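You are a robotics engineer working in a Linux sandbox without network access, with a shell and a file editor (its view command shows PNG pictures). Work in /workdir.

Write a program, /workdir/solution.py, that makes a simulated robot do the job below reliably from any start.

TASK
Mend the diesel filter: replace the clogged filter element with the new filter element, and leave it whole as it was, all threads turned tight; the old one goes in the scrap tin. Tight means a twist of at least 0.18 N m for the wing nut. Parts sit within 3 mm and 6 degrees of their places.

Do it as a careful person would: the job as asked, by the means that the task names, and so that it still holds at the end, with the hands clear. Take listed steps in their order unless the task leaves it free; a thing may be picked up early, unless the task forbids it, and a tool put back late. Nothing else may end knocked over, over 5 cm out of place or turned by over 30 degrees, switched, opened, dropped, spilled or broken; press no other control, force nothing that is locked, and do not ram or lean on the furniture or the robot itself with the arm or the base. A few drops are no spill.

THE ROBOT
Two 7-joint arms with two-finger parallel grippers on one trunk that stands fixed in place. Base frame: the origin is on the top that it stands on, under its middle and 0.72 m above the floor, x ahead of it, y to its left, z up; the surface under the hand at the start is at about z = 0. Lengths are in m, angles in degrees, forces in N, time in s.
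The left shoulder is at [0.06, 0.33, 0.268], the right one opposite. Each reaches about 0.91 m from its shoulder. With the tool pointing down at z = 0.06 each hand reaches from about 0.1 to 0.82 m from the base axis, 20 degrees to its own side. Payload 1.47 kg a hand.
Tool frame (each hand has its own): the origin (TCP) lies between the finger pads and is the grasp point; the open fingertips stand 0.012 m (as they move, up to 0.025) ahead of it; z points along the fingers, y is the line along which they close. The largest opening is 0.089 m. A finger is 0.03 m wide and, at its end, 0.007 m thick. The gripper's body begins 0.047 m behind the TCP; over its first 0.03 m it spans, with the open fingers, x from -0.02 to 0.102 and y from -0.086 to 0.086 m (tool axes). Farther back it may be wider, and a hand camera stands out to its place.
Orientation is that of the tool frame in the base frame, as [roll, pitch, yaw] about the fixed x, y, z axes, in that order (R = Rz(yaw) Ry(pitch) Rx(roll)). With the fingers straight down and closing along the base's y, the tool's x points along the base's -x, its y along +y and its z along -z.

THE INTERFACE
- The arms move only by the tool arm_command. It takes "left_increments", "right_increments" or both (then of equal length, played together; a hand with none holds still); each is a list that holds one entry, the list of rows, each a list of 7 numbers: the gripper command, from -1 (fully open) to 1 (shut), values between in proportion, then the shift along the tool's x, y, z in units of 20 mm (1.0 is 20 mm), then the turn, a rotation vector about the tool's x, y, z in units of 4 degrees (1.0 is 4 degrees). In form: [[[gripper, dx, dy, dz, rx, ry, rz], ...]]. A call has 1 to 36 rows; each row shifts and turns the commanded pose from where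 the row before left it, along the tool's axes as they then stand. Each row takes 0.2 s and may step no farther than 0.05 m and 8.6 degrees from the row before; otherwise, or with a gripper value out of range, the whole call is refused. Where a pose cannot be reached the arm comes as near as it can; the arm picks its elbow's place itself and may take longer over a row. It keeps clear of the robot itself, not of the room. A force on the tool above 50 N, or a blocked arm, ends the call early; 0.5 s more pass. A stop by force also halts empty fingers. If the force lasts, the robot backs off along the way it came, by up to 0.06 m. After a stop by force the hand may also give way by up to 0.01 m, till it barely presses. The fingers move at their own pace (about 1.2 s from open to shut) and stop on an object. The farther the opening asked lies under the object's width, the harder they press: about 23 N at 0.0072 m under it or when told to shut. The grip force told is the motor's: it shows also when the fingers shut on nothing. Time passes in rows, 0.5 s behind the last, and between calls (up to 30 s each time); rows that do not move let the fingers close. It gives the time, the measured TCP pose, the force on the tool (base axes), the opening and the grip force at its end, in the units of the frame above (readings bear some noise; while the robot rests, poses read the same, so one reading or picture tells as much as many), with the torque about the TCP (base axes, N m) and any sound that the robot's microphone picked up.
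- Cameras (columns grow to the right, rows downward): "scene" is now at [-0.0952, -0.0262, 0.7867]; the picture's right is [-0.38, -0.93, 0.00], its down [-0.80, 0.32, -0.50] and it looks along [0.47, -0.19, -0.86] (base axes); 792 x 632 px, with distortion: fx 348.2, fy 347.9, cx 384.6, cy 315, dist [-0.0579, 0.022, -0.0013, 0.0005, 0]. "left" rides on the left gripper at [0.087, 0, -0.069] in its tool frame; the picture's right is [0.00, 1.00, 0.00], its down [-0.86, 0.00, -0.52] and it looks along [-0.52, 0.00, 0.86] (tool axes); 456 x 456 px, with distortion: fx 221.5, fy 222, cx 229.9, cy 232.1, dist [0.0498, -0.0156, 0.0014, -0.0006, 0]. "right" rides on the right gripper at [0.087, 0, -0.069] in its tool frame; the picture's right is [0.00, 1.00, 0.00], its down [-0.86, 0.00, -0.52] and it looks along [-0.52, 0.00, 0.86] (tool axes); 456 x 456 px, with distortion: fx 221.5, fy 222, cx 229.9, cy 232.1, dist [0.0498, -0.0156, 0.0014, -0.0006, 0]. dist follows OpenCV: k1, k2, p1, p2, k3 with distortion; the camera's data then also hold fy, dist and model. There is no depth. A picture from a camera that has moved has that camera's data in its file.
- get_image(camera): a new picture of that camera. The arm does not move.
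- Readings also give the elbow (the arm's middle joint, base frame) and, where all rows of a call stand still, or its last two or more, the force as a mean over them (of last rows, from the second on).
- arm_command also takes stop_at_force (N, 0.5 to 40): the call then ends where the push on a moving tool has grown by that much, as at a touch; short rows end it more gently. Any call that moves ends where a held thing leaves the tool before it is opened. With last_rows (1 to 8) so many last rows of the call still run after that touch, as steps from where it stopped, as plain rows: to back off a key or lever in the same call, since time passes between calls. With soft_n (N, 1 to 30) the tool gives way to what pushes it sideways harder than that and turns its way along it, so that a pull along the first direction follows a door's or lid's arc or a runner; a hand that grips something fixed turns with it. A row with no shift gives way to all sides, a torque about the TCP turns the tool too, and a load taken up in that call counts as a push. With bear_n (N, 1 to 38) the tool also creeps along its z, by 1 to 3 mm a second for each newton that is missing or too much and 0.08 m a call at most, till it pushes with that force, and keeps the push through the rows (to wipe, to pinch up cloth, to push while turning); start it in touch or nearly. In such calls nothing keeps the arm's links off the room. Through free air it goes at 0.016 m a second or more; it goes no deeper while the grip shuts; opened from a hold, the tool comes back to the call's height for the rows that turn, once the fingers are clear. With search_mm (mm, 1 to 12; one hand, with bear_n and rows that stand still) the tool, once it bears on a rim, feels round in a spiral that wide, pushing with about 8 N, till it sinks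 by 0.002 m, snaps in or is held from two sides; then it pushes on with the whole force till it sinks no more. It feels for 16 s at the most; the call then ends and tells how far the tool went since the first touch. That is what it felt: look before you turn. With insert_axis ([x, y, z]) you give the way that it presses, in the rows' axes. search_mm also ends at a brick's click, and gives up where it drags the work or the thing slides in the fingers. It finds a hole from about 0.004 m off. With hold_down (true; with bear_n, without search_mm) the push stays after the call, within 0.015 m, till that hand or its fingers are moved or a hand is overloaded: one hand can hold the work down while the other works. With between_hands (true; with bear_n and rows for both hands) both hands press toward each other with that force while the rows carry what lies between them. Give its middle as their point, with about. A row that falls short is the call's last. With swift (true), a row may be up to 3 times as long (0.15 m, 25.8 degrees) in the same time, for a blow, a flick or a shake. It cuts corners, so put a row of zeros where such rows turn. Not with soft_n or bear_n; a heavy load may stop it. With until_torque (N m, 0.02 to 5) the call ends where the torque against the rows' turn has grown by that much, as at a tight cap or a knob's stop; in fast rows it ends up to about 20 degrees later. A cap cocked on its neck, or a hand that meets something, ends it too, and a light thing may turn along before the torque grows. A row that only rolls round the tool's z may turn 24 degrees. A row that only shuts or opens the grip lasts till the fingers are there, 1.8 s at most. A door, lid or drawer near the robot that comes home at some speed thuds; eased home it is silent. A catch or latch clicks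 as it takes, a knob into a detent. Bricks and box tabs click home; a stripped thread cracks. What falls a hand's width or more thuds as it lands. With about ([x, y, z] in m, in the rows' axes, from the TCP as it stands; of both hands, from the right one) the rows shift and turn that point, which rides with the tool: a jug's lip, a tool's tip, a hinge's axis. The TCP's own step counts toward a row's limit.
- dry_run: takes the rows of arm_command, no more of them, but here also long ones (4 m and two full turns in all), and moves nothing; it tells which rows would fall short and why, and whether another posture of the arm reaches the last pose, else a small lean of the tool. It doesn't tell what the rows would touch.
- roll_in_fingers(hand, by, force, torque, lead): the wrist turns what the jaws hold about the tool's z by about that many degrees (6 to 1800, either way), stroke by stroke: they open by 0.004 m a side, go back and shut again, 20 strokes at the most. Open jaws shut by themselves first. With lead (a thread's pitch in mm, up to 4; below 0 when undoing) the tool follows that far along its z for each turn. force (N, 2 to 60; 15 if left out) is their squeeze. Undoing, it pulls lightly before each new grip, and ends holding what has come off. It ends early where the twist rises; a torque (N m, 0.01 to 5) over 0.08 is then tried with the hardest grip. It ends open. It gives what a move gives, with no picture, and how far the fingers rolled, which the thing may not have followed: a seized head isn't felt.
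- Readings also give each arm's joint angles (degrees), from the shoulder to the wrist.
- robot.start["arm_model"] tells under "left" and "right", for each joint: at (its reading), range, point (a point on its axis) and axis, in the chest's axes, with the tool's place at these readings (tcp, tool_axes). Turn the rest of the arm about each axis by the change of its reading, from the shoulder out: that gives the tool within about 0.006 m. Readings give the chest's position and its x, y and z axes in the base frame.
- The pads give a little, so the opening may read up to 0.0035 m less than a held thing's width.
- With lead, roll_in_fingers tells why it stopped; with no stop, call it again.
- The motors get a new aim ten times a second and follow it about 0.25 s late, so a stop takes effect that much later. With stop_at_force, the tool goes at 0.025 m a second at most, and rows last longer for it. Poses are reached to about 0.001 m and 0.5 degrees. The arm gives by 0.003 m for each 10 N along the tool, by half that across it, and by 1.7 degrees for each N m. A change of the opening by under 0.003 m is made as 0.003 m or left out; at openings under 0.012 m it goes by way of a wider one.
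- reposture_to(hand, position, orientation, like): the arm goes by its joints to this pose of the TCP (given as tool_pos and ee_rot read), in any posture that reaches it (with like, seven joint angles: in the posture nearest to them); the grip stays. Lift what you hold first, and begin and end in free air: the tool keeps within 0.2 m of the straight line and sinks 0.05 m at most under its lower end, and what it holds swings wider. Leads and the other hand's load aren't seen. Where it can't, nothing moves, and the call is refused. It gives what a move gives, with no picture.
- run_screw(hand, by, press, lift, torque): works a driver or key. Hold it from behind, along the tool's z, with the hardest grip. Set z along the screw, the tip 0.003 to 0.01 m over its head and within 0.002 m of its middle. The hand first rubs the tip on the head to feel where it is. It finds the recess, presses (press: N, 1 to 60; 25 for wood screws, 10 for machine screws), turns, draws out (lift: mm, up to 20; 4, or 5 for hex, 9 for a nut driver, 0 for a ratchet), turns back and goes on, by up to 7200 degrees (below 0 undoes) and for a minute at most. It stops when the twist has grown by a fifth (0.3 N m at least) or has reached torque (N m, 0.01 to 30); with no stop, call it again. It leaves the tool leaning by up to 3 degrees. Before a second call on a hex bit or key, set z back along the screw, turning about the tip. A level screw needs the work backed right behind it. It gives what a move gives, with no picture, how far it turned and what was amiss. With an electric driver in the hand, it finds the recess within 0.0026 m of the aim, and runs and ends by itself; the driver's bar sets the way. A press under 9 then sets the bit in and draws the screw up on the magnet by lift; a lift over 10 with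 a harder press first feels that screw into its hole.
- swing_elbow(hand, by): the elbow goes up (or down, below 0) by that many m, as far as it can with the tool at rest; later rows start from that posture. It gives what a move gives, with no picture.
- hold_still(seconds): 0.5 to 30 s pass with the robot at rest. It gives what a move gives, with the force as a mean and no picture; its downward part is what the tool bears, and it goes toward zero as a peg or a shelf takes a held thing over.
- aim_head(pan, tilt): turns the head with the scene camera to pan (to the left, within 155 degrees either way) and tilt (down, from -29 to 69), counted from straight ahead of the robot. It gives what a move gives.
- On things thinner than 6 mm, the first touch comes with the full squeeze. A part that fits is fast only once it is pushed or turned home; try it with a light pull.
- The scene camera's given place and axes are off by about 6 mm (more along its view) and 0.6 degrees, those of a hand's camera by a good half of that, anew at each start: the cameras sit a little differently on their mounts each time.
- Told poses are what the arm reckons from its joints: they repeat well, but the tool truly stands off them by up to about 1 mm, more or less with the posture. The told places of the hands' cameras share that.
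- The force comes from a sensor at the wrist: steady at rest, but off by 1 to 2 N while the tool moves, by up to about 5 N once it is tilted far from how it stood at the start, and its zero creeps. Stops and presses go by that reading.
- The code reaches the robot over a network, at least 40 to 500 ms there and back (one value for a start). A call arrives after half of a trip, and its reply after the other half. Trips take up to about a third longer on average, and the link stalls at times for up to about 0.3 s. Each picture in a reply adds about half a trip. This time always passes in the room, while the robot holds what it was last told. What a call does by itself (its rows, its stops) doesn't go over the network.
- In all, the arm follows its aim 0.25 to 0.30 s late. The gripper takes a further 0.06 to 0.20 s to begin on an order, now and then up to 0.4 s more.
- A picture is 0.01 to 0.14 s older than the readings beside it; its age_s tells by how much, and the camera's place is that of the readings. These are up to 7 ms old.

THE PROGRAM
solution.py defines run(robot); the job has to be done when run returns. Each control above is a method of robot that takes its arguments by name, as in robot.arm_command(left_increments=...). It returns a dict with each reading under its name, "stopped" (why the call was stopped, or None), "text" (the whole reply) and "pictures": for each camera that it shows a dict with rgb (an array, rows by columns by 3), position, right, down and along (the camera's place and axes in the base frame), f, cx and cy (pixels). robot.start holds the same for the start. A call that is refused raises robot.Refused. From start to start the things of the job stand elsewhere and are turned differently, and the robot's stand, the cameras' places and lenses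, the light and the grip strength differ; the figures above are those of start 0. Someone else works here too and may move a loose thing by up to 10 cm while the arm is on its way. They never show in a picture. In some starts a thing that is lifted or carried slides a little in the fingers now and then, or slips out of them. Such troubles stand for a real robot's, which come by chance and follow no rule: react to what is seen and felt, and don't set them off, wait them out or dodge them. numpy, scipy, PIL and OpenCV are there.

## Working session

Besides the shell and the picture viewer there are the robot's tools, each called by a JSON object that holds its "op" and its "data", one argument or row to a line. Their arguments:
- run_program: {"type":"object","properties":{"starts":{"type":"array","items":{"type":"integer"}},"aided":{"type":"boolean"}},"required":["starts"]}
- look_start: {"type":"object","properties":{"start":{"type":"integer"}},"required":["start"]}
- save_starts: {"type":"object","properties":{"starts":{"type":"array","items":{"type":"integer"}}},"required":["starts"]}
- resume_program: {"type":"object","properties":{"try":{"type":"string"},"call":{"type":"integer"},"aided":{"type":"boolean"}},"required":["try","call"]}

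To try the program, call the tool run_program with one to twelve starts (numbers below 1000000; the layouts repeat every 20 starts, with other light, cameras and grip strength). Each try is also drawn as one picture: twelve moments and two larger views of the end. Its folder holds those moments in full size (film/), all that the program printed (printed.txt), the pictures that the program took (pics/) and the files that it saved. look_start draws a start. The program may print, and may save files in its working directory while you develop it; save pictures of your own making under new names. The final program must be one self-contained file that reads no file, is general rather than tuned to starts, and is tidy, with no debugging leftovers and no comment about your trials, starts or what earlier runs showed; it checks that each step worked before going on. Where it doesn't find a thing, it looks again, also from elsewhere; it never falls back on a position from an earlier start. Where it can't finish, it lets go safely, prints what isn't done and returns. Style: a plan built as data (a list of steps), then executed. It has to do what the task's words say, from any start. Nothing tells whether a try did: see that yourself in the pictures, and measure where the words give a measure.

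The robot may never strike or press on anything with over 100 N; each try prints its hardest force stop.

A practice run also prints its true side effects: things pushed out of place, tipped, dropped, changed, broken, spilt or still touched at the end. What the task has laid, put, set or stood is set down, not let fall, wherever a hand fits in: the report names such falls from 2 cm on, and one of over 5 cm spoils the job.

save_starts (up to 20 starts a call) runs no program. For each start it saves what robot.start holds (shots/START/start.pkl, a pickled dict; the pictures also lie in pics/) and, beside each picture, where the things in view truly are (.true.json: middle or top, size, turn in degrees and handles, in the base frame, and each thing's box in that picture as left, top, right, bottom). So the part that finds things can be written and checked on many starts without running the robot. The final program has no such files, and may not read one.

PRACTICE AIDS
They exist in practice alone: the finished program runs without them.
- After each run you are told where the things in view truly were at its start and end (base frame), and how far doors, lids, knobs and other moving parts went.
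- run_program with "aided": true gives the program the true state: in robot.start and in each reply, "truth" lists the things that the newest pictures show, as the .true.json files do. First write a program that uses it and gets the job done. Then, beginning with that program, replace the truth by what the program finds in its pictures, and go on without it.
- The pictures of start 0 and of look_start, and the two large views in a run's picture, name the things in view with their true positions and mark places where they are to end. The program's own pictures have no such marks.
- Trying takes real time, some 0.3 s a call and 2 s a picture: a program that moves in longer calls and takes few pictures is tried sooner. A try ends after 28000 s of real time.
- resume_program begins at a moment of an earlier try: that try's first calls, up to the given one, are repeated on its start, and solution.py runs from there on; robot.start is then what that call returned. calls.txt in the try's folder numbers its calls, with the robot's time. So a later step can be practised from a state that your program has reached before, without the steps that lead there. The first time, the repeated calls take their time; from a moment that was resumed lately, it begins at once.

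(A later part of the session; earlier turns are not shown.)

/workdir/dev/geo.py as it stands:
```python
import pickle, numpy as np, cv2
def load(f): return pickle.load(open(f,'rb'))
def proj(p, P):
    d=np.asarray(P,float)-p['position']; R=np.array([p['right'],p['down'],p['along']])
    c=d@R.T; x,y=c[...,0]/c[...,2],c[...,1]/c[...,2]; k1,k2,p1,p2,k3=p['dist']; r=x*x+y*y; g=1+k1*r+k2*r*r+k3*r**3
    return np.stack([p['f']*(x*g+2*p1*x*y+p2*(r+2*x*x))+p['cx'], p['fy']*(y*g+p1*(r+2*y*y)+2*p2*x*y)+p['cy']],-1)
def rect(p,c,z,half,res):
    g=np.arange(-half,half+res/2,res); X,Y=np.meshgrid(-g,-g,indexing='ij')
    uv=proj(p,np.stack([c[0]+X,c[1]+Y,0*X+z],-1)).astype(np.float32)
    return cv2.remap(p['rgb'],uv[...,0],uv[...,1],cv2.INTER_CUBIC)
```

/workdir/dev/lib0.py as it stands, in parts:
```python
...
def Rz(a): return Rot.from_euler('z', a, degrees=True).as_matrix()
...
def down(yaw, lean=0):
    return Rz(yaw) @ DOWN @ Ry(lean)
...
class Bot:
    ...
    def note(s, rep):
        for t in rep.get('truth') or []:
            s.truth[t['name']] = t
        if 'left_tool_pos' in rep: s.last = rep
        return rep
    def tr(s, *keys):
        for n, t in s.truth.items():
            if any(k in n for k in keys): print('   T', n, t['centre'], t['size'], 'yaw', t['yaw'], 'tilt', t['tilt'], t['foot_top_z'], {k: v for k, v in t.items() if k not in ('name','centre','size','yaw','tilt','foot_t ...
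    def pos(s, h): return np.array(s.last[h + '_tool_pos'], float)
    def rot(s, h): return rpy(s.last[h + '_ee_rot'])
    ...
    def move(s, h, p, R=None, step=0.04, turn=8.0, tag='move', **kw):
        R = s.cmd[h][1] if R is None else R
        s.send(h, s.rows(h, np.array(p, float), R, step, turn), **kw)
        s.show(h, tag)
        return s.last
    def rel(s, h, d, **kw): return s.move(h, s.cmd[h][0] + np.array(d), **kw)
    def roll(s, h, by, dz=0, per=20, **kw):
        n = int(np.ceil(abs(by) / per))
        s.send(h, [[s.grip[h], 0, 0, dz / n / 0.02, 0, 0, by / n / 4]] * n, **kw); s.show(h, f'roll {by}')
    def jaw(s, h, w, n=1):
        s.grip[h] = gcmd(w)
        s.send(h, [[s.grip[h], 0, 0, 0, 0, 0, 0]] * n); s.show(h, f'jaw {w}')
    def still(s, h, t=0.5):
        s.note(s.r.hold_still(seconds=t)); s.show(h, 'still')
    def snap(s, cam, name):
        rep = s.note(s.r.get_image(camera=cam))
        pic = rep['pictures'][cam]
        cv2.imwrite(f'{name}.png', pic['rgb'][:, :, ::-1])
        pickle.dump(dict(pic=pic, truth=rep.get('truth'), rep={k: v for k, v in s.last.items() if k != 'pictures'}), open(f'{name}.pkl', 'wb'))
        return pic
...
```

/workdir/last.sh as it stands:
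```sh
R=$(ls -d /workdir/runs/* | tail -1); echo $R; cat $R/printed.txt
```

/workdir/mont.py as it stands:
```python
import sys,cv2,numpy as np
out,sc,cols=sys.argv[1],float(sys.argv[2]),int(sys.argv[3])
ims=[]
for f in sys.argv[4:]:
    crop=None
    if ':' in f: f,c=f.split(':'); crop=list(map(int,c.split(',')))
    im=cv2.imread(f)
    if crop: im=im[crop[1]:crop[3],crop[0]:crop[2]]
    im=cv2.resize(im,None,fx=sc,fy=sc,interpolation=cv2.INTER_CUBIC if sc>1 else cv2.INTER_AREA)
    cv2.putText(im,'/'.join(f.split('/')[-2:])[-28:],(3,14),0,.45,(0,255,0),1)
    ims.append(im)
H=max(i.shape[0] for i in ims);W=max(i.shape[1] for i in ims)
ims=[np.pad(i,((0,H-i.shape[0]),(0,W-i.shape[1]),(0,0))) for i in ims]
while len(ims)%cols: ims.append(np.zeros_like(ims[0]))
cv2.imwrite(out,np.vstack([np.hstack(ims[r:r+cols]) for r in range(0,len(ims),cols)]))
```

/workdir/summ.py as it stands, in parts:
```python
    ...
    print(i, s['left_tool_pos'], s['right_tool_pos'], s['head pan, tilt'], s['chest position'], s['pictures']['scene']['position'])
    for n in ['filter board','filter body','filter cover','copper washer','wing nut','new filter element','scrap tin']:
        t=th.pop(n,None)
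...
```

```bash
cd /workdir; ./last.sh | grep "roll 180" | cut -c1-330 | tail -4;  ./last.sh | grep -A2 "still" | grep -v "^--\|roll" | cut -c1-130 | sed 's/\[0.049, 0.021, 0.024\]//; s/\[0.14, 0.09, 0.138\]//; s/p=.* yaw=/yaw=/; s/z=\[[^]]*\]//; s/tilt.*//' | paste - - - | cut -c1-220
```

```text
[456] roll 180 p=[300.1 -9.0 189.3] yaw=-179.8 z=[-0.2 0.2] F=[0.8 0.5 0.0] T=[0.12 -0.03 -0.01] w=4.0 ff=21 q7=49 
[467] roll 180 p=[299.5 -9.0 189.0] yaw=-179.9 z=[-0.2 0.1] F=[-2.3 0.4 0.0] T=[0.08 0.00 0.03] w=4.0 ff=21 q7=50 
[477] roll 180 p=[299.8 -9.3 189.1] yaw=180.0 z=[-0.1 0.1] F=[0.6 0.9 -2.3] T=[0.08 -0.04 -0.01] w=4.0 ff=21 q7=49 
[486] roll 180 p=[300.1 -9.4 189.9] yaw=-90.0 z=[-0.2 0.0] F=[-0.1 -0.3 0.1] T=[0.06 0.00 -0.08] w=4.0 ff=22 q7=-39 stopped in row 11 (right hand): the torque grew by the amount asked; the commanded pose is now the measured one
[487] still yaw=-89.9  F=[0.0 -0.2 0.0] T=[0.05 -0.01 -0.05] w=4.0 ff=21 q7=-39 	[489] still yaw=-92.7  F=[0.0 -0.5 0.0] T=[0.07 -0.03 0.09] w=4.0 ff=21 q7=-36 	   T wing nut [0.3, -0.009, 0.157]  yaw -93.0 
   T filter body [0.3, -0.009, 0.084]  yaw -90.0 	[491] still yaw=-95.6  F=[-0.1 -0.6 0.2] T=[0.04 -0.01 0.12] w=4.0 ff=22 q7=-33 	   T wing nut [0.3, -0.009, 0.157]  yaw -95.0 
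   T filter body [0.3, -0.009, 0.084]  yaw -90.0 	[494] still yaw=-98.4  F=[-0.1 -0.6 0.1] T=[0.09 -0.02 0.14] w=4.0 ff=21 q7=-31 	   T wing nut [0.3, -0.009, 0.157]  yaw -98.0 
   T filter body [0.3, -0.009, 0.084]  yaw -90.0 	[496] still yaw=-101.3  F=[-0.1 -1.0 0.2] T=[0.07 0.02 0.19] w=4.0 ff=21 q7=-28 	   T wing nut [0.3, -0.009, 0.157]  yaw -101.0 
   T filter body [0.3, -0.009, 0.084]  yaw -90.0 	[498] still yaw=-104.4  F=[0.2 -0.4 -0.1] T=[0.06 0.01 0.26] w=4.0 ff=21 q7=-25 	   T wing nut [0.3, -0.009, 0.157]  yaw -104.0 
   T filter body [0.3, -0.009, 0.084]  yaw -90.0 	[500] still yaw=-107.2  F=[0.0 -0.5 0.2] T=[0.01 -0.02 0.33] w=4.3 ff=21 q7=-22 	   T wing nut [0.3, -0.009, 0.157]  yaw -107.0 
   T filter body [0.3, -0.009, 0.084]  yaw -90.0 	[502] still yaw=-110.2  F=[0.0 -0.8 0.1] T=[0.11 -0.01 0.35] w=4.3 ff=20 q7=-19 	   T wing nut [0.3, -0.009, 0.157]  yaw -110.0 
   T filter body [0.3, -0.009, 0.084]  yaw -90.0 	[504] still yaw=-113.2  F=[-0.5 -1.2 0.3] T=[0.08 0.02 0.33] w=4.3 ff=22 q7=-16 	   T wing nut [0.3, -0.009, 0.157]  yaw -113.0 
   T filter body [0.3, -0.009, 0.084]  yaw -93.0 	[506] still yaw=-116.4  F=[0.6 -0.7 0.0] T=[0.28 -0.13 0.25] w=4.0 ff=21 q7=-13 	   T wing nut [0.3, -0.009, 0.157]  yaw -116.0 
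   T filter body [0.3, -0.009, 0.084]  yaw -95.0 	[508] still yaw=-119.3  F=[1.6 1.2 -0.2] T=[0.06 0.02 0.28] w=4.0 ff=21 q7=-10 	   T wing nut [0.3, -0.009, 0.157]  yaw -119.0 
   T filter body [0.3, -0.009, 0.084]  yaw -98.0 	[510] still yaw=-122.3  F=[-0.2 -1.3 0.0] T=[0.08 -0.02 0.36] w=4.3 ff=21 q7=-7 	   T wing nut [0.3, -0.01, 0.157]  yaw -122.0 
   T filter body [0.3, -0.01, 0.084]  yaw -100.0 	[512] still yaw=-125.5  F=[-0.6 -1.3 -0.1] T=[0.26 -0.12 0.26] w=4.0 ff=21 q7=-4 	   T wing nut [0.3, -0.01, 0.157]  yaw -125.0 
   T filter body [0.3, -0.01, 0.084]  yaw -103.0 	[514] still yaw=-128.3  F=[-0.7 -0.1 -0.3] T=[-0.16 0.20 0.29] w=4.0 ff=21 q7=-1 	   T wing nut [0.3, -0.009, 0.157]  yaw -128.0 
   T filter body [0.3, -0.009, 0.084]  yaw -106.0 	[516] still yaw=-131.1  F=[2.2 -0.7 -0.3] T=[0.01 -0.02 0.27] w=4.0 ff=21 q7=2 	   T wing nut [0.301, -0.009, 0.157]  yaw -131.0 
   T filter body [0.301, -0.009, 0.084]  yaw -108.0 	[518] still yaw=-133.9  F=[0.5 -0.1 0.1] T=[0.08 -0.01 0.46] w=4.3 ff=22 q7=5 	   T wing nut [0.3, -0.009, 0.157]  yaw -133.0 
   T filter body [0.3, -0.009, 0.084]  yaw -110.0 	[520] still yaw=-137.3  F=[0.2 -0.6 0.1] T=[-0.11 0.07 0.38] w=4.3 ff=21 q7=8 	   T wing nut [0.3, -0.009, 0.157]  yaw -137.0 
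   T filter body [0.3, -0.009, 0.084]  yaw -113.0 	[522] still yaw=-140.5  F=[1.1 1.4 -0.2] T=[-0.14 0.16 0.28] w=4.0 ff=21 q7=11 	   T wing nut [0.3, -0.009, 0.157]  yaw -140.0 
   T filter body [0.3, -0.009, 0.084]  yaw -116.0 	[524] still yaw=-143.3  F=[0.2 -1.3 -0.1] T=[0.07 -0.03 0.33] w=4.3 ff=21 q7=14 	   T wing nut [0.3, -0.009, 0.157]  yaw -143.0 
   T filter body [0.3, -0.009, 0.084]  yaw -119.0 	[527] still yaw=-146.4  F=[0.1 1.0 -0.2] T=[-0.09 0.21 0.27] w=4.0 ff=21 q7=17 	   T wing nut [0.3, -0.009, 0.157]  yaw -146.0 
   T filter body [0.3, -0.009, 0.084]  yaw -122.0 	[529] still yaw=-149.2  F=[0.2 -0.5 0.2] T=[0.05 0.00 0.40] w=4.3 ff=21 q7=19 	   T wing nut [0.301, -0.009, 0.157]  yaw -149.0 
   T filter body [0.301, -0.009, 0.084]  yaw -124.0 	[531] still yaw=-152.1  F=[-1.3 -0.4 0.3] T=[0.06 -0.04 0.36] w=4.3 ff=21 q7=22 	   T wing nut [0.3, -0.009, 0.157]  yaw -152.0 
   T filter body [0.3, -0.009, 0.084]  yaw -127.0 	[533] still yaw=-155.2  F=[2.8 0.5 -0.3] T=[0.06 -0.05 0.26] w=4.0 ff=21 q7=25 	   T wing nut [0.301, -0.009, 0.157]  yaw -155.0 
   T filter body [0.301, -0.009, 0.084]  yaw -130.0 	[535] still yaw=-158.4  F=[1.9 1.3 0.1] T=[0.04 -0.01 0.25] w=4.0 ff=21 q7=28 	   T wing nut [0.3, -0.009, 0.157]  yaw -158.0 
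   T filter body [0.3, -0.009, 0.084]  yaw -132.0 	[537] still yaw=-161.0  F=[0.1 -0.6 -0.2] T=[0.05 0.04 0.42] w=4.3 ff=21 q7=31 	   T wing nut [0.3, -0.009, 0.157]  yaw -160.0 
   T filter body [0.3, -0.009, 0.084]  yaw -135.0 	[539] still yaw=-164.3  F=[-0.6 -0.2 -0.2] T=[0.06 0.02 0.35] w=4.3 ff=21 q7=34 	   T wing nut [0.3, -0.009, 0.157]  yaw -164.0 
   T filter body [0.3, -0.009, 0.084]  yaw -138.0 		
```

```bash
cd /workdir; ls runs/009_start0/pics | head -12; cat runs/009_start0/pics/$(ls runs/009_start0/pics | grep json | tail -1); df -h . | tail -1
cat > dev/e8.py <<'E'
Z = np.array([0, 0, 1.])
NAMES = dict(nut='wing nut', washer='copper washer', cover='filter cover', plate='pressure plate', old='clogged filter element', new='new filter element', tin='scrap tin', body='filter body')
class Stop(Exception): pass
def run(robot):
    b = Bot(robot); h = 'right'
    show = b.show
    def quiet(hh, tag=''):
        if 'limit' in b.last['text'] or 'reach' in b.last['text'] or 'left the' in b.last['text'] or 'sound' in b.last['text'] or 'hear' in b.last['text'] or (b.last['stopped'] and 'as much' not in b.last['stopped'] and 'torque' not in b.last['stopped']) or tag.isupper(): show(hh, tag)
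    b.show = quiet
    cnt = [0]
    def snap(tag, cam=h):
        rep = b.note(robot.get_image(camera=cam)); pic = dict(rep['pictures'][cam])
        pic['rgb'] = cv2.imencode('.png', pic['rgb'])[1]
        pickle.dump(dict(pic=pic, truth=rep.get('truth'), all=dict(b.truth), rep={k: v for k, v in b.last.items() if k not in ('pictures', 'truth')}), open(f'{cnt[0]:03d}_{tag}.pk', 'wb')); cnt[0] += 1
    def T(n): return b.truth[NAMES[n]]
    def C(n): return np.array(T(n)['centre'])
    def xy(n): return C(n) * [1, 1, 0]
    def inhand(n, tag):
        snap(f'{n}_{tag}')
        d = b.rot(h).T @ (C(n) - b.pos(h))
        print(f'   inhand {n} {tag} t={b.last["time_s"]:.0f}', np.round(d * 1000, 1), 'tilt', T(n)['tilt'], 'w', b.last[h + '_width'])
        if np.linalg.norm(d) > 0.06 or b.last[h + '_width'] < 0.002: 
            print('LOST', n, T(n)); snap('lost'); snap('lost_scene', 'scene'); print(T(n)); raise Stop()
        return d
    def over(p, z, yaw, step=0.04):
        y0 = b.yaw
        if abs(yaw - y0) > 150:
            b.move(h, (b.cmd[h][0] + [p[0], p[1], z]) / 2, down((yaw + y0) / 2), step=step)
        b.move(h, [p[0], p[1], z], down(yaw), step=step); b.yaw = yaw
    def up(z, step=0.02):
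        p = b.cmd[h][0]; b.move(h, [p[0], p[1], z], step=step)
    b.yaw = 0
    P = dict(nut=(0.02, 0.183, 0.145), washer=(0.045, 0.1655, 0.14), cover=(0.04, 0.155, 0.071), plate=(0.035, 0.134, 0.105), old=(0.07, 0.11, 0.035), new=(0.07, 0.11, 0.035))
    def pick(n, yaw, zsafe=0.22):
        w, zg, zf = P[n]; b.jaw(h, w)
        for i in range(3):
            p = xy(n); z = T(n)['foot_top_z'][0] + zg - zf
            if i == 0: over(p, zsafe, yaw)
            over(p, z + 0.035, yaw, step=0.03); snap(n + '_hover')
            if np.linalg.norm(xy(n) - p) < 0.002: break
            print('MOVED', n, p, xy(n), b.last['time_s']); up(zsafe)
        over(xy(n), z, yaw, step=0.01); snap(n + '_around'); 
        if np.linalg.norm(xy(n) - p) > 0.003: print('MOVED LATE', n, p, xy(n))
        b.jaw(h, 0); inhand(n, 'grip')
    def put(n, p, yaw, surf=0.015):
        w, zg, zf = P[n]; z = surf + zg - zf
        over(p, b.cmd[h][0][2], yaw, step=0.03); up(z + 0.008, 0.03); inhand(n, 'low')
        b.move(h, [p[0], p[1], z - 0.02], step=0.002, stop_at_force=2); b.jaw(h, w); up(z + 0.035); snap(n + '_put'); up(0.22, 0.04)
    def lift(n):
        w, zg, zf = P[n]; up(0.153 + 0.012 + zg - zf); inhand(n, 'lifted')
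    def insert(n):
        w, zg, zf = P[n]; zt = 0.153 + zg - zf
        lift(n); over(F, zt + 0.012, 0, step=0.03); d = inhand(n, 'pre')
        for k in range(7):
            off = 0.0012 * np.array([np.cos(k * 1.047), np.sin(k * 1.047), 0]) * (k > 0)
            q = xy('body') - b.rot(h) @ (d * [1, 1, 0]) * [1, 1, 0] * (np.linalg.norm(d[:2]) > 0.0012) + off
            b.move(h, q + Z * (zt + 0.003), step=0.01)
            b.move(h, q + Z * (zg - 0.004), step=0.004, stop_at_force=4, tag='INSERT')
            if b.pos(h)[2] < zg + 0.003 or n == 'nut': break
            up(b.pos(h)[2] + 0.003)
        else: raise Stop()
        snap(n + '_in')
        if n != 'nut': b.jaw(h, w); up(0.2); snap(n + '_done')
    try:
        b.move('left', [0.25, 0.52, 0.42], down(0))
        over([0.36, -0.03], 0.36, 0); snap('survey0')
        F = xy('body')
        over(F + [0.08, -0.1, 0], 0.3, 0); snap('survey1')
        over(F + [-0.08, -0.1, 0], 0.3, -90); snap('survey2')
        snap('scene', 'scene')
        for yaw, z in [(-90, 0.22), (-180, 0.22), (-265, 0.22), (-180, 0.28), (0, 0.28), (0, 0.22), (-90, 0.2)]:
            over(F, z, yaw); snap('cal')
        if np.linalg.norm(xy('body') - F) > 0.001: print('BODY MOVED')
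        F = xy('body')
        b.jaw(h, 0.012); over(F, 0.188, -90, step=0.01)
        b.move(h, F + Z * 0.175, step=0.001, stop_at_force=2, tag='HUB'); b.rel(h, Z * 0.001); b.jaw(h, 0)
        b.roll(h, -90, dz=-0.0004); b.yaw = 0
        for k in range(12):
            b.jaw(h, 0.06); b.roll(h, 180, per=23); b.jaw(h, 0); b.roll(h, -180, per=20, dz=-0.00075)
            if k >= 7:
                b.rel(h, Z * 0.002, step=0.001); b.still(h)
                if b.last[h + '_force'][2] > -2.5: print('free', k); break
                b.rel(h, -Z * 0.002)
        park = dict(nut=([-0.1, 0.06, 0], 0), washer=([-0.1, 0.005, 0], 0), plate=([-0.1, -0.05, 0], 0), cover=([0.092, 0.03, 0], -180))
        lift('nut'); put('nut', F + park['nut'][0], 0)
        for n in ['washer', 'cover', 'plate']:
            pick(n, 0) if n != 'plate' else (over(F, 0.22, 0), snap('look'), pick(n, 0))
            lift(n); put(n, F + park[n][0], park[n][1])
        over(F, 0.22, 0); snap('look')
        over(xy('tin'), 0.22, -90); snap('tin'); over(F, 0.22, 0)
        pick('old', 0); lift('old'); p = xy('tin'); over(p, b.cmd[h][0][2], -90); snap('tin')
        if np.linalg.norm(xy('tin') - p) > 0.002: print('MOVED tin', p, xy('tin'))
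        put('old', xy('tin'), -90, surf=0.025)
        over(xy('new'), 0.2, -45); snap('new_look')
        if T('new')['tilt'] > 45:
            az = (T('new')['yaw'] - 90 + 90) % 180 - 90; c = C('new'); ax = Rz(az) @ [1, 0, 0]
            b.jaw(h, 0.08); over(c, 0.2, az - 180); snap('lying')
            if np.linalg.norm(C('new') - c) > 0.002: print('MOVED lying', c, C('new'))
            az = (T('new')['yaw'] - 90 + 90) % 180 - 90; c = C('new'); ax = Rz(az) @ [1, 0, 0]
            R = down(az - 180, 45); g = c - ax * 0.015 - R[:, 2] * 0.008
            b.move(h, g - R[:, 2] * 0.06 + Z * 0.05, R, tag='LEAN'); b.move(h, g - R[:, 2] * 0.05); snap('lying_lean'); b.move(h, g, step=0.01, tag='AT'); b.jaw(h, 0); inhand('new', 'lying_grip')
            b.rel(h, Z * 0.07, step=0.02); R2 = down(az - 180, -45); g2 = c * [1, 1, 0] + Z * 0.05 - R2[:, 2] * 0.008
            b.move(h, g2 + Z * 0.04, R2, turn=6, tag='TURNED'); inhand('new', 'turned'); b.move(h, g2 + Z * 0.006, step=0.01)
            b.move(h, g2 - Z * 0.01, step=0.002, stop_at_force=2, tag='STOOD'); b.jaw(h, 0.08); b.rel(h, -R2[:, 2] * 0.05 + Z * 0.02, step=0.02); snap('stood'); print(T('new'))
            b.move(h, c * [1, 1, 0] + Z * 0.2, down(az - 180)); b.yaw = az - 180
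        pick('new', 0); insert('new')
        for n in ['plate', 'cover', 'washer', 'nut']:
            pick(n, park[n][1]); insert(n)
        for k in range(14):
            b.roll(h, 180, dz=0.00075, per=12, until_torque=0.1)
            if b.last['stopped']: break
            b.jaw(h, 0.06); b.roll(h, -180, per=23); b.jaw(h, 0)
        for k in range(20):
            b.roll(h, 2.5, per=3); b.still(h)
            if b.last[h + '_torque'][2] > 0.26: break
        show(h, 'tight'); b.jaw(h, 0.06); up(0.25); snap('end'); b.tr('wing', 'body')
    except Stop:
        b.jaw(h, 0.08); up(0.3); snap('end'); snap('end', 'scene')
E
cat dev/lib0.py dev/e8.py > solution.py
```

```text
369_right.json
369_right.png
372_right.json
372_right.png
375_right.json
375_right.png
378_right.json
378_right.png
381_right.json
381_right.png
384_right.json
384_right.png
{"position": [0.3843, 0.0141, 0.2595], "right": [0.2709, -0.9627, -0.0006], "down": [-0.8203, -0.2312, 0.5232], "along": [-0.5039, -0.1412, -0.8522], "f": 221.5, "cx": 229.9, "cy": 232.1, "fy": 222.0, "dist": [0.0498, -0.0156, 0.0014, -0.0006, 0], "model": "radial", "age_s": 0.044}/dev/vda        252G  1.6G   80G   2% /
```

{"op": "run_program", "data": {
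  "starts": [1,2],
  "aided": true
}}

```text
start 1: the program ran to its end; ended at 335 s after 198 calls; force stops 0; side effects: none; picture: runs/010_start1/film.png
truly, at the start (base frame, m): new filter element middle [0.514, -0.031, 0.025], turned -86.0 degrees; filter cover middle [0.3, 0.141, 0.106], turned -90.0 degrees; copper washer middle [0.3, 0.141, 0.143], turned -90.0 degrees; wing nut middle [0.3, 0.141, 0.157], turned -90.0 degrees; scrap tin middle [0.143, -0.044, 0.028], turned 94.0 degrees; filter body middle [0.3, 0.141, 0.084], turned -90.0 degrees; thick short bolt middle [0.452, 0.369, 0.011], turned 67.0 degrees; small nut middle [0.476, 0.387, 0.007], turned -30.0 degrees; small nut middle [0.492, 0.376, 0.007], turned -50.0 degrees; thin short bolt middle [0.478, 0.405, 0.009], turned 105.0 degrees; big nut middle [0.469, 0.421, 0.009], turned -70.0 degrees; flat washer middle [0.503, 0.393, 0.005], turned -90.0 degrees; big nut middle [0.495, 0.427, 0.009], turned -90.0 degrees; ball stud middle [0.544, 0.412, 0.016], turned to -0.0 degrees (shut 0.0, open 22.0); ball joint middle [0.58, 0.397, 0.014], turned 122.0 degrees; filter board middle [0.3, 0.066, 0.008], turned -90.0 degrees
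truly, at the end (base frame, m): new filter element middle [0.522, -0.034, 0.035], turned -126.0 degrees; pressure plate middle [0.2, 0.091, 0.022], turned -90.0 degrees; filter cover middle [0.39, 0.171, 0.05], turned 90.0 degrees; copper washer middle [0.2, 0.145, 0.018], turned -90.0 degrees; wing nut middle [0.199, 0.201, 0.027], turned 180.0 degrees; clogged filter element middle [0.114, -0.043, 0.046], turned -180.0 degrees; scrap tin middle [0.119, -0.042, 0.025], turned 90.0 degrees; rubber seal middle [0.379, -0.159, 0.033], turned -90.0 degrees; rubber seal middle [0.321, -0.159, 0.033], turned -90.0 degrees; pebble middle [0.604, -0.166, 0.004], turned -71.0 degrees; dust ring middle [0.379, -0.239, 0.033], turned -90.0 degrees; filter board middle [0.3, 0.066, 0.008], turned -90.0 degrees; leaflet middle [0.742, -0.149, 0.133], turned -86.0 degrees; rubber seal middle [0.263, -0.159, 0.033], turned -90.0 degrees; filter body middle [0.3, 0.141, 0.084], turned -90.0 degrees; pebble middle [0.6, -0.227, 0.005], turned 53.0 degrees
truly, parts that move: ball stud turns from 0 (shut) to 22 (open) degrees: -0 at the start, -0 to -0 on the way, -0 at the end
pped in row 9 (right hand): the force on the tool changed by as much as was asked; the commanded pose now lies on the row's line, as far along as the tool got
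free 8
   inhand nut lifted t=141 [-0.   0.3 28.1] tilt 0 w 0.0041
   inhand nut low t=145 [ 0.6 -0.4 28.9] tilt 0 w 0.0041
   inhand washer grip t=162 [ 0.2 -0.8 22.4] tilt 0 w 0.03
   inhand washer lifted t=164 [ 0.1 -0.2 22.4] tilt 0 w 0.03
   inhand washer low t=168 [ 0.2 -0.9 23.2] tilt 0 w 0.03
   inhand cover grip t=184 [-0.2  0.4 48.3] tilt 0 w 0.0239
   inhand cover lifted t=187 [ 0.2  0.1 49.1] tilt 0 w 0.0239
   inhand cover low t=197 [-0.9  0.5 49.2] tilt 1 w 0.0239
   inhand plate grip t=221 [-0.3  0.1 21.8] tilt 0 w 0.02
   inhand plate lifted t=224 [-0.3 -0.  22.5] tilt 0 w 0.02
   inhand plate low t=228 [-0.2 -0.4 22.1] tilt 0 w 0.02
   inhand old grip t=254 [-0.4 -0.1 40. ] tilt 0 w 0.0519
   inhand old lifted t=257 [-0.4  0.2 39.8] tilt 0 w 0.0519
   inhand old low t=265 [-1.8 -0.5 39.5] tilt 0 w 0.0519
[288] LEAN p=[450.8 -35.3 122.8] yaw=-176.3 z=[40.5 2.6] F=[0.6 -0.7 -0.2] T=[0.04 0.00 0.13] w=80.4 ff=0 q7=124 
[291] AT p=[493.3 -33.0 30.2] yaw=-176.3 z=[40.4 2.5] F=[-0.1 -0.5 -0.2] T=[0.03 -0.06 0.10] w=80.4 ff=0 q7=143 
   inhand new lying_grip t=294 [11.   0.4 18.7] tilt 90 w 0.0504
[300] TURNED p=[518.9 -31.3 96.0] yaw=-176.3 z=[-40.4 -2.4] F=[0.8 0.0 -0.8] T=[0.01 0.14 0.01] w=50.4 ff=27 q7=30 
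   inhand new turned t=300 [11.4  0.4 19.8] tilt 179 w 0.0504
[304] STOOD p=[519.5 -30.4 56.5] yaw=-176.3 z=[-40.4 -2.6] F=[0.4 -0.5 0.2] T=[0.03 0.05 -0.03] w=50.4 ff=27 q7=28 stopped in row 5 (right hand): the force on the tool changed by as much as was asked; the commanded pose now lies on the row's line, as far along as the tool got
[307] move p=[519.9 -31.4 57.4] yaw=-176.3 z=[-40.5 -2.6] F=[0.8 -0.8 0.0] T=[0.09 0.11 -0.07] w=80.4 ff=0 q7=28 right hand out of reach, approached as far as the arm can: row 1 (row 1: the arm is stretched; short by 0.016 m and 0.0 degrees)
{'name': 'new filter element', 'centre': [0.514, -0.031, 0.035], 'size': [0.052, 0.052, 0.07], 'yaw': -131.0, 'tilt': 180, 'foot_top_z': [0.0, 0.07]}
   inhand new grip t=325 [-41.8  -0.6 -10.1] tilt 180 w 0.0
LOST new {'name': 'new filter element', 'centre': [0.522, -0.034, 0.035], 'size': [0.052, 0.052, 0.07], 'yaw': -126.0, 'tilt': 180, 'foot_top_z': [0.0, 0.07]}
{'name': 'new filter element', 'centre': [0.522, -0.034, 0.035], 'size': [0.052, 0.052, 0.07], 'yaw': -126.0, 'tilt': 180, 'foot_top_z': [0.0, 0.07]}

start 2: the program ran to its end; ended at 425 s after 310 calls; force stops 0; side effects: none; picture: runs/010_start2/film.png
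truly, at the start (base frame, m): new filter element middle [0.514, -0.126, 0.035], turned 54.0 degrees; filter cover middle [0.35, 0.041, 0.106], turned -90.0 degrees; copper washer middle [0.35, 0.041, 0.143], turned -90.0 degrees; wing nut middle [0.35, 0.041, 0.157], turned -90.0 degrees; scrap tin middle [0.257, -0.121, 0.033], turned 126.0 degrees; rubber seal middle [0.371, -0.259, 0.033], turned -90.0 degrees; rubber seal middle [0.313, -0.259, 0.033], turned -90.0 degrees; rubber seal middle [0.429, -0.259, 0.033], turned -90.0 degrees; rubber seal middle [0.255, -0.259, 0.033], turned -90.0 degrees; filter body middle [0.35, 0.041, 0.084], turned -90.0 degrees; filter board middle [0.35, -0.034, 0.008], turned -90.0 degrees; dust ring middle [0.371, -0.339, 0.033], turned -90.0 degrees; dust ring middle [0.313, -0.339, 0.033], turned -90.0 degrees; dust ring middle [0.429, -0.339, 0.033], turned -90.0 degrees; dust ring middle [0.255, -0.339, 0.033], turned -90.0 degrees; lorry joint cross middle [0.33, -0.486, 0.094], turned -90.0 degrees
truly, at the end (base frame, m): new filter element middle [0.35, 0.041, 0.07], turned 53.0 degrees; filter cover middle [0.349, 0.041, 0.106], turned -90.0 degrees; copper washer middle [0.349, 0.042, 0.142], turned -90.0 degrees; wing nut middle [0.35, 0.041, 0.157], turned -108.0 degrees; clogged filter element middle [0.257, -0.122, 0.054], turned -180.0 degrees; scrap tin middle [0.257, -0.121, 0.033], turned 126.0 degrees; filter body middle [0.35, 0.041, 0.084], turned -90.0 degrees; filter board middle [0.35, -0.034, 0.008], turned -90.0 degrees; thick short bolt middle [0.502, 0.269, 0.011], turned 67.0 degrees; rubber seal middle [0.371, -0.259, 0.033], turned -90.0 degrees; rubber seal middle [0.313, -0.259, 0.033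], turned -90.0 degrees; rubber seal middle [0.429, -0.259, 0.033], turned -90.0 degrees; rubber seal middle [0.255, -0.259, 0.033], turned -90.0 degrees; small nut middle [0.526, 0.287, 0.007], turned -30.0 degrees; small nut middle [0.542, 0.276, 0.007], turned -50.0 degrees; thin short bolt middle [0.528, 0.305, 0.009], turned 105.0 degrees
truly, parts that move: ball stud turns from 0 (shut) to 22 (open) degrees: -0 at the start, -0 to -0 on the way, -0 at the end
ew lifted t=229 [-0.9 -0.2 38.8] tilt 0 w 0.0516
   inhand new pre t=231 [-0.3  0.2 38.4] tilt 0 w 0.0516
[240] INSERT p=[349.7 40.8 108.9] yaw=-0.0 z=[0.1 -0.0] F=[-0.2 -0.2 0.5] T=[0.06 -0.03 0.00] w=51.6 ff=24 q7=-121 stopped in row 32 (right hand): the force on the tool changed by as much as was asked; the commanded pose now lies on the row's line, as far along as the tool got
   inhand plate grip t=250 [-0.8  0.4 21.8] tilt 0 w 0.0188
   inhand plate lifted t=252 [-0.1  0.5 21.8] tilt 0 w 0.0188
   inhand plate pre t=254 [-0.4 -0.5 21.7] tilt 0 w 0.0188
[258] INSERT p=[350.0 41.6 133.8] yaw=-0.0 z=[0.1 -0.0] F=[-0.4 -0.6 1.0] T=[0.05 -0.05 0.00] w=18.8 ff=24 q7=-123 stopped in row 14 (right hand): the force on the tool changed by as much as was asked; the commanded pose now lies on the row's line, as far along as the tool got
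   inhand cover grip t=272 [ 0.1  0.  48.1] tilt 0 w 0.024
   inhand cover lifted t=275 [ 0.3  0.1 48.5] tilt 0 w 0.024
   inhand cover pre t=281 [ 0.2  0.1 48.4] tilt 0 w 0.024
[287] INSERT p=[349.2 40.9 154.1] yaw=0.2 z=[-0.0 0.1] F=[-0.3 -0.4 -1.5] T=[0.08 -0.08 -0.01] w=24.0 ff=24 q7=-125 stopped in row 23 (right hand): the force on the tool changed by as much as was asked; the commanded pose now lies on the row's line, as far along as the tool got
   inhand washer grip t=296 [-0.6  0.2 22.2] tilt 0 w 0.03
   inhand washer lifted t=299 [-0.   0.3 22.5] tilt 0 w 0.03
   inhand washer pre t=300 [-0.4 -0.1 22.4] tilt 0 w 0.03
[303] INSERT p=[349.3 41.7 164.9] yaw=0.2 z=[0.1 0.1] F=[-0.5 -0.8 1.0] T=[0.06 -0.07 0.00] w=30.0 ff=24 q7=-126 stopped in row 5 (right hand): the force on the tool changed by as much as was asked; the commanded pose now lies on the row's line, as far along as the tool got
   inhand nut grip t=313 [-0.3 -0.  25.7] tilt 0 w 0.004
   inhand nut lifted t=316 [ 0.1 -0.3 26. ] tilt 0 w 0.004
   inhand nut pre t=318 [ 0.  -0.4 26.2] tilt 0 w 0.004
[320] INSERT p=[350.1 40.9 189.5] yaw=0.2 z=[-0.0 0.1] F=[0.0 -0.5 0.6] T=[0.06 -0.01 -0.02] w=4.0 ff=22 q7=-127 stopped in row 3 (right hand): the force on the tool changed by as much as was asked; the commanded pose now lies on the row's line, as far along as the tool got
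[422] tight p=[349.8 41.9 177.0] yaw=-130.4 z=[0.3 -0.1] F=[-0.1 -0.7 0.4] T=[0.11 -0.07 0.27] w=16.8 ff=24 q7=4 
   T wing nut [0.35, 0.041, 0.157] [0.049, 0.021, 0.024] yaw -108.0 tilt 0 [0.145, 0.169] {}
   T filter body [0.35, 0.041, 0.084] [0.14, 0.09, 0.138] yaw -90.0 tilt 0 [0.015, 0.153] {}
```

```bash
cd /workdir; for r in runs/010* runs/011*; do echo $r; cut -c1-210 $r/printed.txt | grep -v "inhand\|INSERT"; done
```

```text
runs/010_start1
[44] HUB p=[300.5 141.7 182.5] yaw=-89.9 z=[-0.3 -0.1] F=[0.2 -0.4 0.4] T=[0.03 0.01 -0.01] w=11.6 ff=0 q7=-24 stopped in row 9 (right hand): the force on the tool changed by as much as was asked; the commanded
free 8
[288] LEAN p=[450.8 -35.3 122.8] yaw=-176.3 z=[40.5 2.6] F=[0.6 -0.7 -0.2] T=[0.04 0.00 0.13] w=80.4 ff=0 q7=124 
[291] AT p=[493.3 -33.0 30.2] yaw=-176.3 z=[40.4 2.5] F=[-0.1 -0.5 -0.2] T=[0.03 -0.06 0.10] w=80.4 ff=0 q7=143 
[300] TURNED p=[518.9 -31.3 96.0] yaw=-176.3 z=[-40.4 -2.4] F=[0.8 0.0 -0.8] T=[0.01 0.14 0.01] w=50.4 ff=27 q7=30 
[304] STOOD p=[519.5 -30.4 56.5] yaw=-176.3 z=[-40.4 -2.6] F=[0.4 -0.5 0.2] T=[0.03 0.05 -0.03] w=50.4 ff=27 q7=28 stopped in row 5 (right hand): the force on the tool changed by as much as was asked; the comma
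[307] move p=[519.9 -31.4 57.4] yaw=-176.3 z=[-40.5 -2.6] F=[0.8 -0.8 0.0] T=[0.09 0.11 -0.07] w=80.4 ff=0 q7=28 right hand out of reach, approached as far as the arm can: row 1 (row 1: the arm is stretched; sh
{'name': 'new filter element', 'centre': [0.514, -0.031, 0.035], 'size': [0.052, 0.052, 0.07], 'yaw': -131.0, 'tilt': 180, 'foot_top_z': [0.0, 0.07]}
LOST new {'name': 'new filter element', 'centre': [0.522, -0.034, 0.035], 'size': [0.052, 0.052, 0.07], 'yaw': -126.0, 'tilt': 180, 'foot_top_z': [0.0, 0.07]}
{'name': 'new filter element', 'centre': [0.522, -0.034, 0.035], 'size': [0.052, 0.052, 0.07], 'yaw': -126.0, 'tilt': 180, 'foot_top_z': [0.0, 0.07]}
runs/010_start2
[35] HUB p=[350.4 41.4 181.7] yaw=-89.8 z=[-0.1 -0.1] F=[-0.2 0.0 0.6] T=[-0.01 -0.03 0.00] w=12.0 ff=0 q7=-38 stopped in row 8 (right hand): the force on the tool changed by as much as was asked; the commanded
free 8
[422] tight p=[349.8 41.9 177.0] yaw=-130.4 z=[0.3 -0.1] F=[-0.1 -0.7 0.4] T=[0.11 -0.07 0.27] w=16.8 ff=24 q7=4 
   T wing nut [0.35, 0.041, 0.157] [0.049, 0.021, 0.024] yaw -108.0 tilt 0 [0.145, 0.169] {}
   T filter body [0.35, 0.041, 0.084] [0.14, 0.09, 0.138] yaw -90.0 tilt 0 [0.015, 0.153] {}
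runs/011*cut: 'runs/011*/printed.txt': No such file or directory
```

```bash
cd /workdir; for r in runs/010_start1 runs/010_start2; do ls -l --time-style=full-iso $r/*.pk | awk '{print $7,$9}' | sed -n '1p;2p;3p;$p'; ls $r/*.pk | wc -l; done; tail -60 runs/010_start2/calls.txt | awk '{printf "%s:%s ", $2, substr($4,1,3)}'; ls -l --time-style=full-iso runs/010_start2/*.pk | awk '{printf "%s %s; ", substr($7,4,5),substr($9,17)}'
```

```text
09:19:43.462749868 runs/010_start1/000_survey0.pk
09:19:47.911794971 runs/010_start1/001_survey1.pk
09:19:53.181380230 runs/010_start1/002_survey2.pk
09:31:37.630992374 runs/010_start1/054_end.pk
55
09:19:42.392450943 runs/010_start2/000_survey0.pk
09:19:46.420117807 runs/010_start2/001_survey1.pk
09:19:50.363134710 runs/010_start2/002_survey2.pk
09:36:06.888228501 runs/010_start2/077_end.pk
78
317.8:get 318.6:arm 319.8:arm 319.8:get 323.5:arm 325.5:arm 327.8:arm 329.5:arm 333.7:arm 335.3:arm 337.5:arm 339.2:arm 343.0:arm 345.2:arm 347.4:arm 349.0:arm 352.7:arm 354.7:arm 356.9:arm 358.7:arm 362.7:arm 364.3:arm 366.4:arm 368.0:arm 371.6:arm 373.2:arm 375.5:arm 377.3:arm 380.9:arm 382.4:arm 384.6:arm 386.2:arm 389.8:arm 391.4:arm 393.6:arm 395.4:arm 399.3:arm 400.7:arm 402.9:arm 404.5:arm 407.3:arm 408.1:arm 409.1:hol 409.9:arm 411.0:hol 411.7:arm 412.8:hol 413.6:arm 414.6:hol 415.4:arm 416.4:hol 417.2:arm 418.3:hol 419.1:arm 420.1:hol 420.9:arm 422.0:hol 423.6:arm 424.9:arm 425.0:get 19:42 000_survey0.pk; 19:46 001_survey1.pk; 19:50 002_survey2.pk; 19:52 003_scene.pk; 19:55 004_cal.pk; 19:59 005_cal.pk; 20:03 006_cal.pk; 20:06 007_cal.pk; 20:15 008_cal.pk; 20:17 009_cal.pk; 20:23 010_cal.pk; 24:27 011_nut_lifted.pk; 24:36 012_nut_low.pk; 24:47 013_nut_put.pk; 24:55 014_washer_hover.pk; 24:59 015_washer_around.pk; 25:03 016_washer_grip.pk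; 25:07 017_washer_lifted.pk; 25:16 018_washer_low.pk; 25:26 019_washer_put.pk; 25:34 020_cover_hover.pk; 25:38 021_cover_around.pk; 25:42 022_cover_grip.pk; 25:46 023_cover_lifted.pk; 26:00 024_cover_low.pk; 26:08 025_cover_put.pk; 26:15 026_look.pk; 26:20 027_plate_hover.pk; 26:23 028_plate_around.pk; 26:26 029_plate_grip.pk; 26:30 030_plate_lifted.pk; 26:36 031_plate_low.pk; 26:42 032_plate_put.pk; 26:46 033_look.pk; 26:50 034_tin.pk; 26:58 035_old_hover.pk; 27:01 036_old_around.pk; 27:05 037_old_grip.pk; 27:10 038_old_lifted.pk; 27:16 039_tin.pk; 27:22 040_old_low.pk; 27:33 041_old_put.pk; 27:40 042_new_look.pk; 27:47 043_new_hover.pk; 27:52 044_new_around.pk; 27:59 045_new_grip.pk; 28:06 046_new_lifted.pk; 28:14 047_new_pre.pk; 28:29 048_new_in.pk; 28:36 049_new_done.pk; 28:44 050_plate_hover.pk; 28:48 051_plate_around.pk; 28:53 052_plate_grip.pk; 29:00 053_plate_lifted.pk; 29:05 054_plate_pre.pk; 29:15 055_plate_in.pk; 29:20 056_plate_done.pk; 29:31 057_cover_hover.pk; 29:36 058_cover_around.pk; 29:43 059_cover_grip.pk; 29:53 060_cover_lifted.pk; 30:05 061_cover_pre.pk; 30:19 062_cover_in.pk; 30:25 063_cover_done.pk; 30:32 064_washer_hover.pk; 30:36 065_washer_around.pk; 30:41 066_washer_grip.pk; 30:47 067_washer_lifted.pk; 30:51 068_washer_pre.pk; 31:00 069_washer_in.pk; 31:06 070_washer_done.pk; 31:15 071_nut_hover.pk; 31:18 072_nut_around.pk; 31:23 073_nut_grip.pk; 31:33 074_nut_lifted.pk; 31:38 075_nut_pre.pk; 31:48 076_nut_in.pk; 36:06 077_end.pk; 
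```

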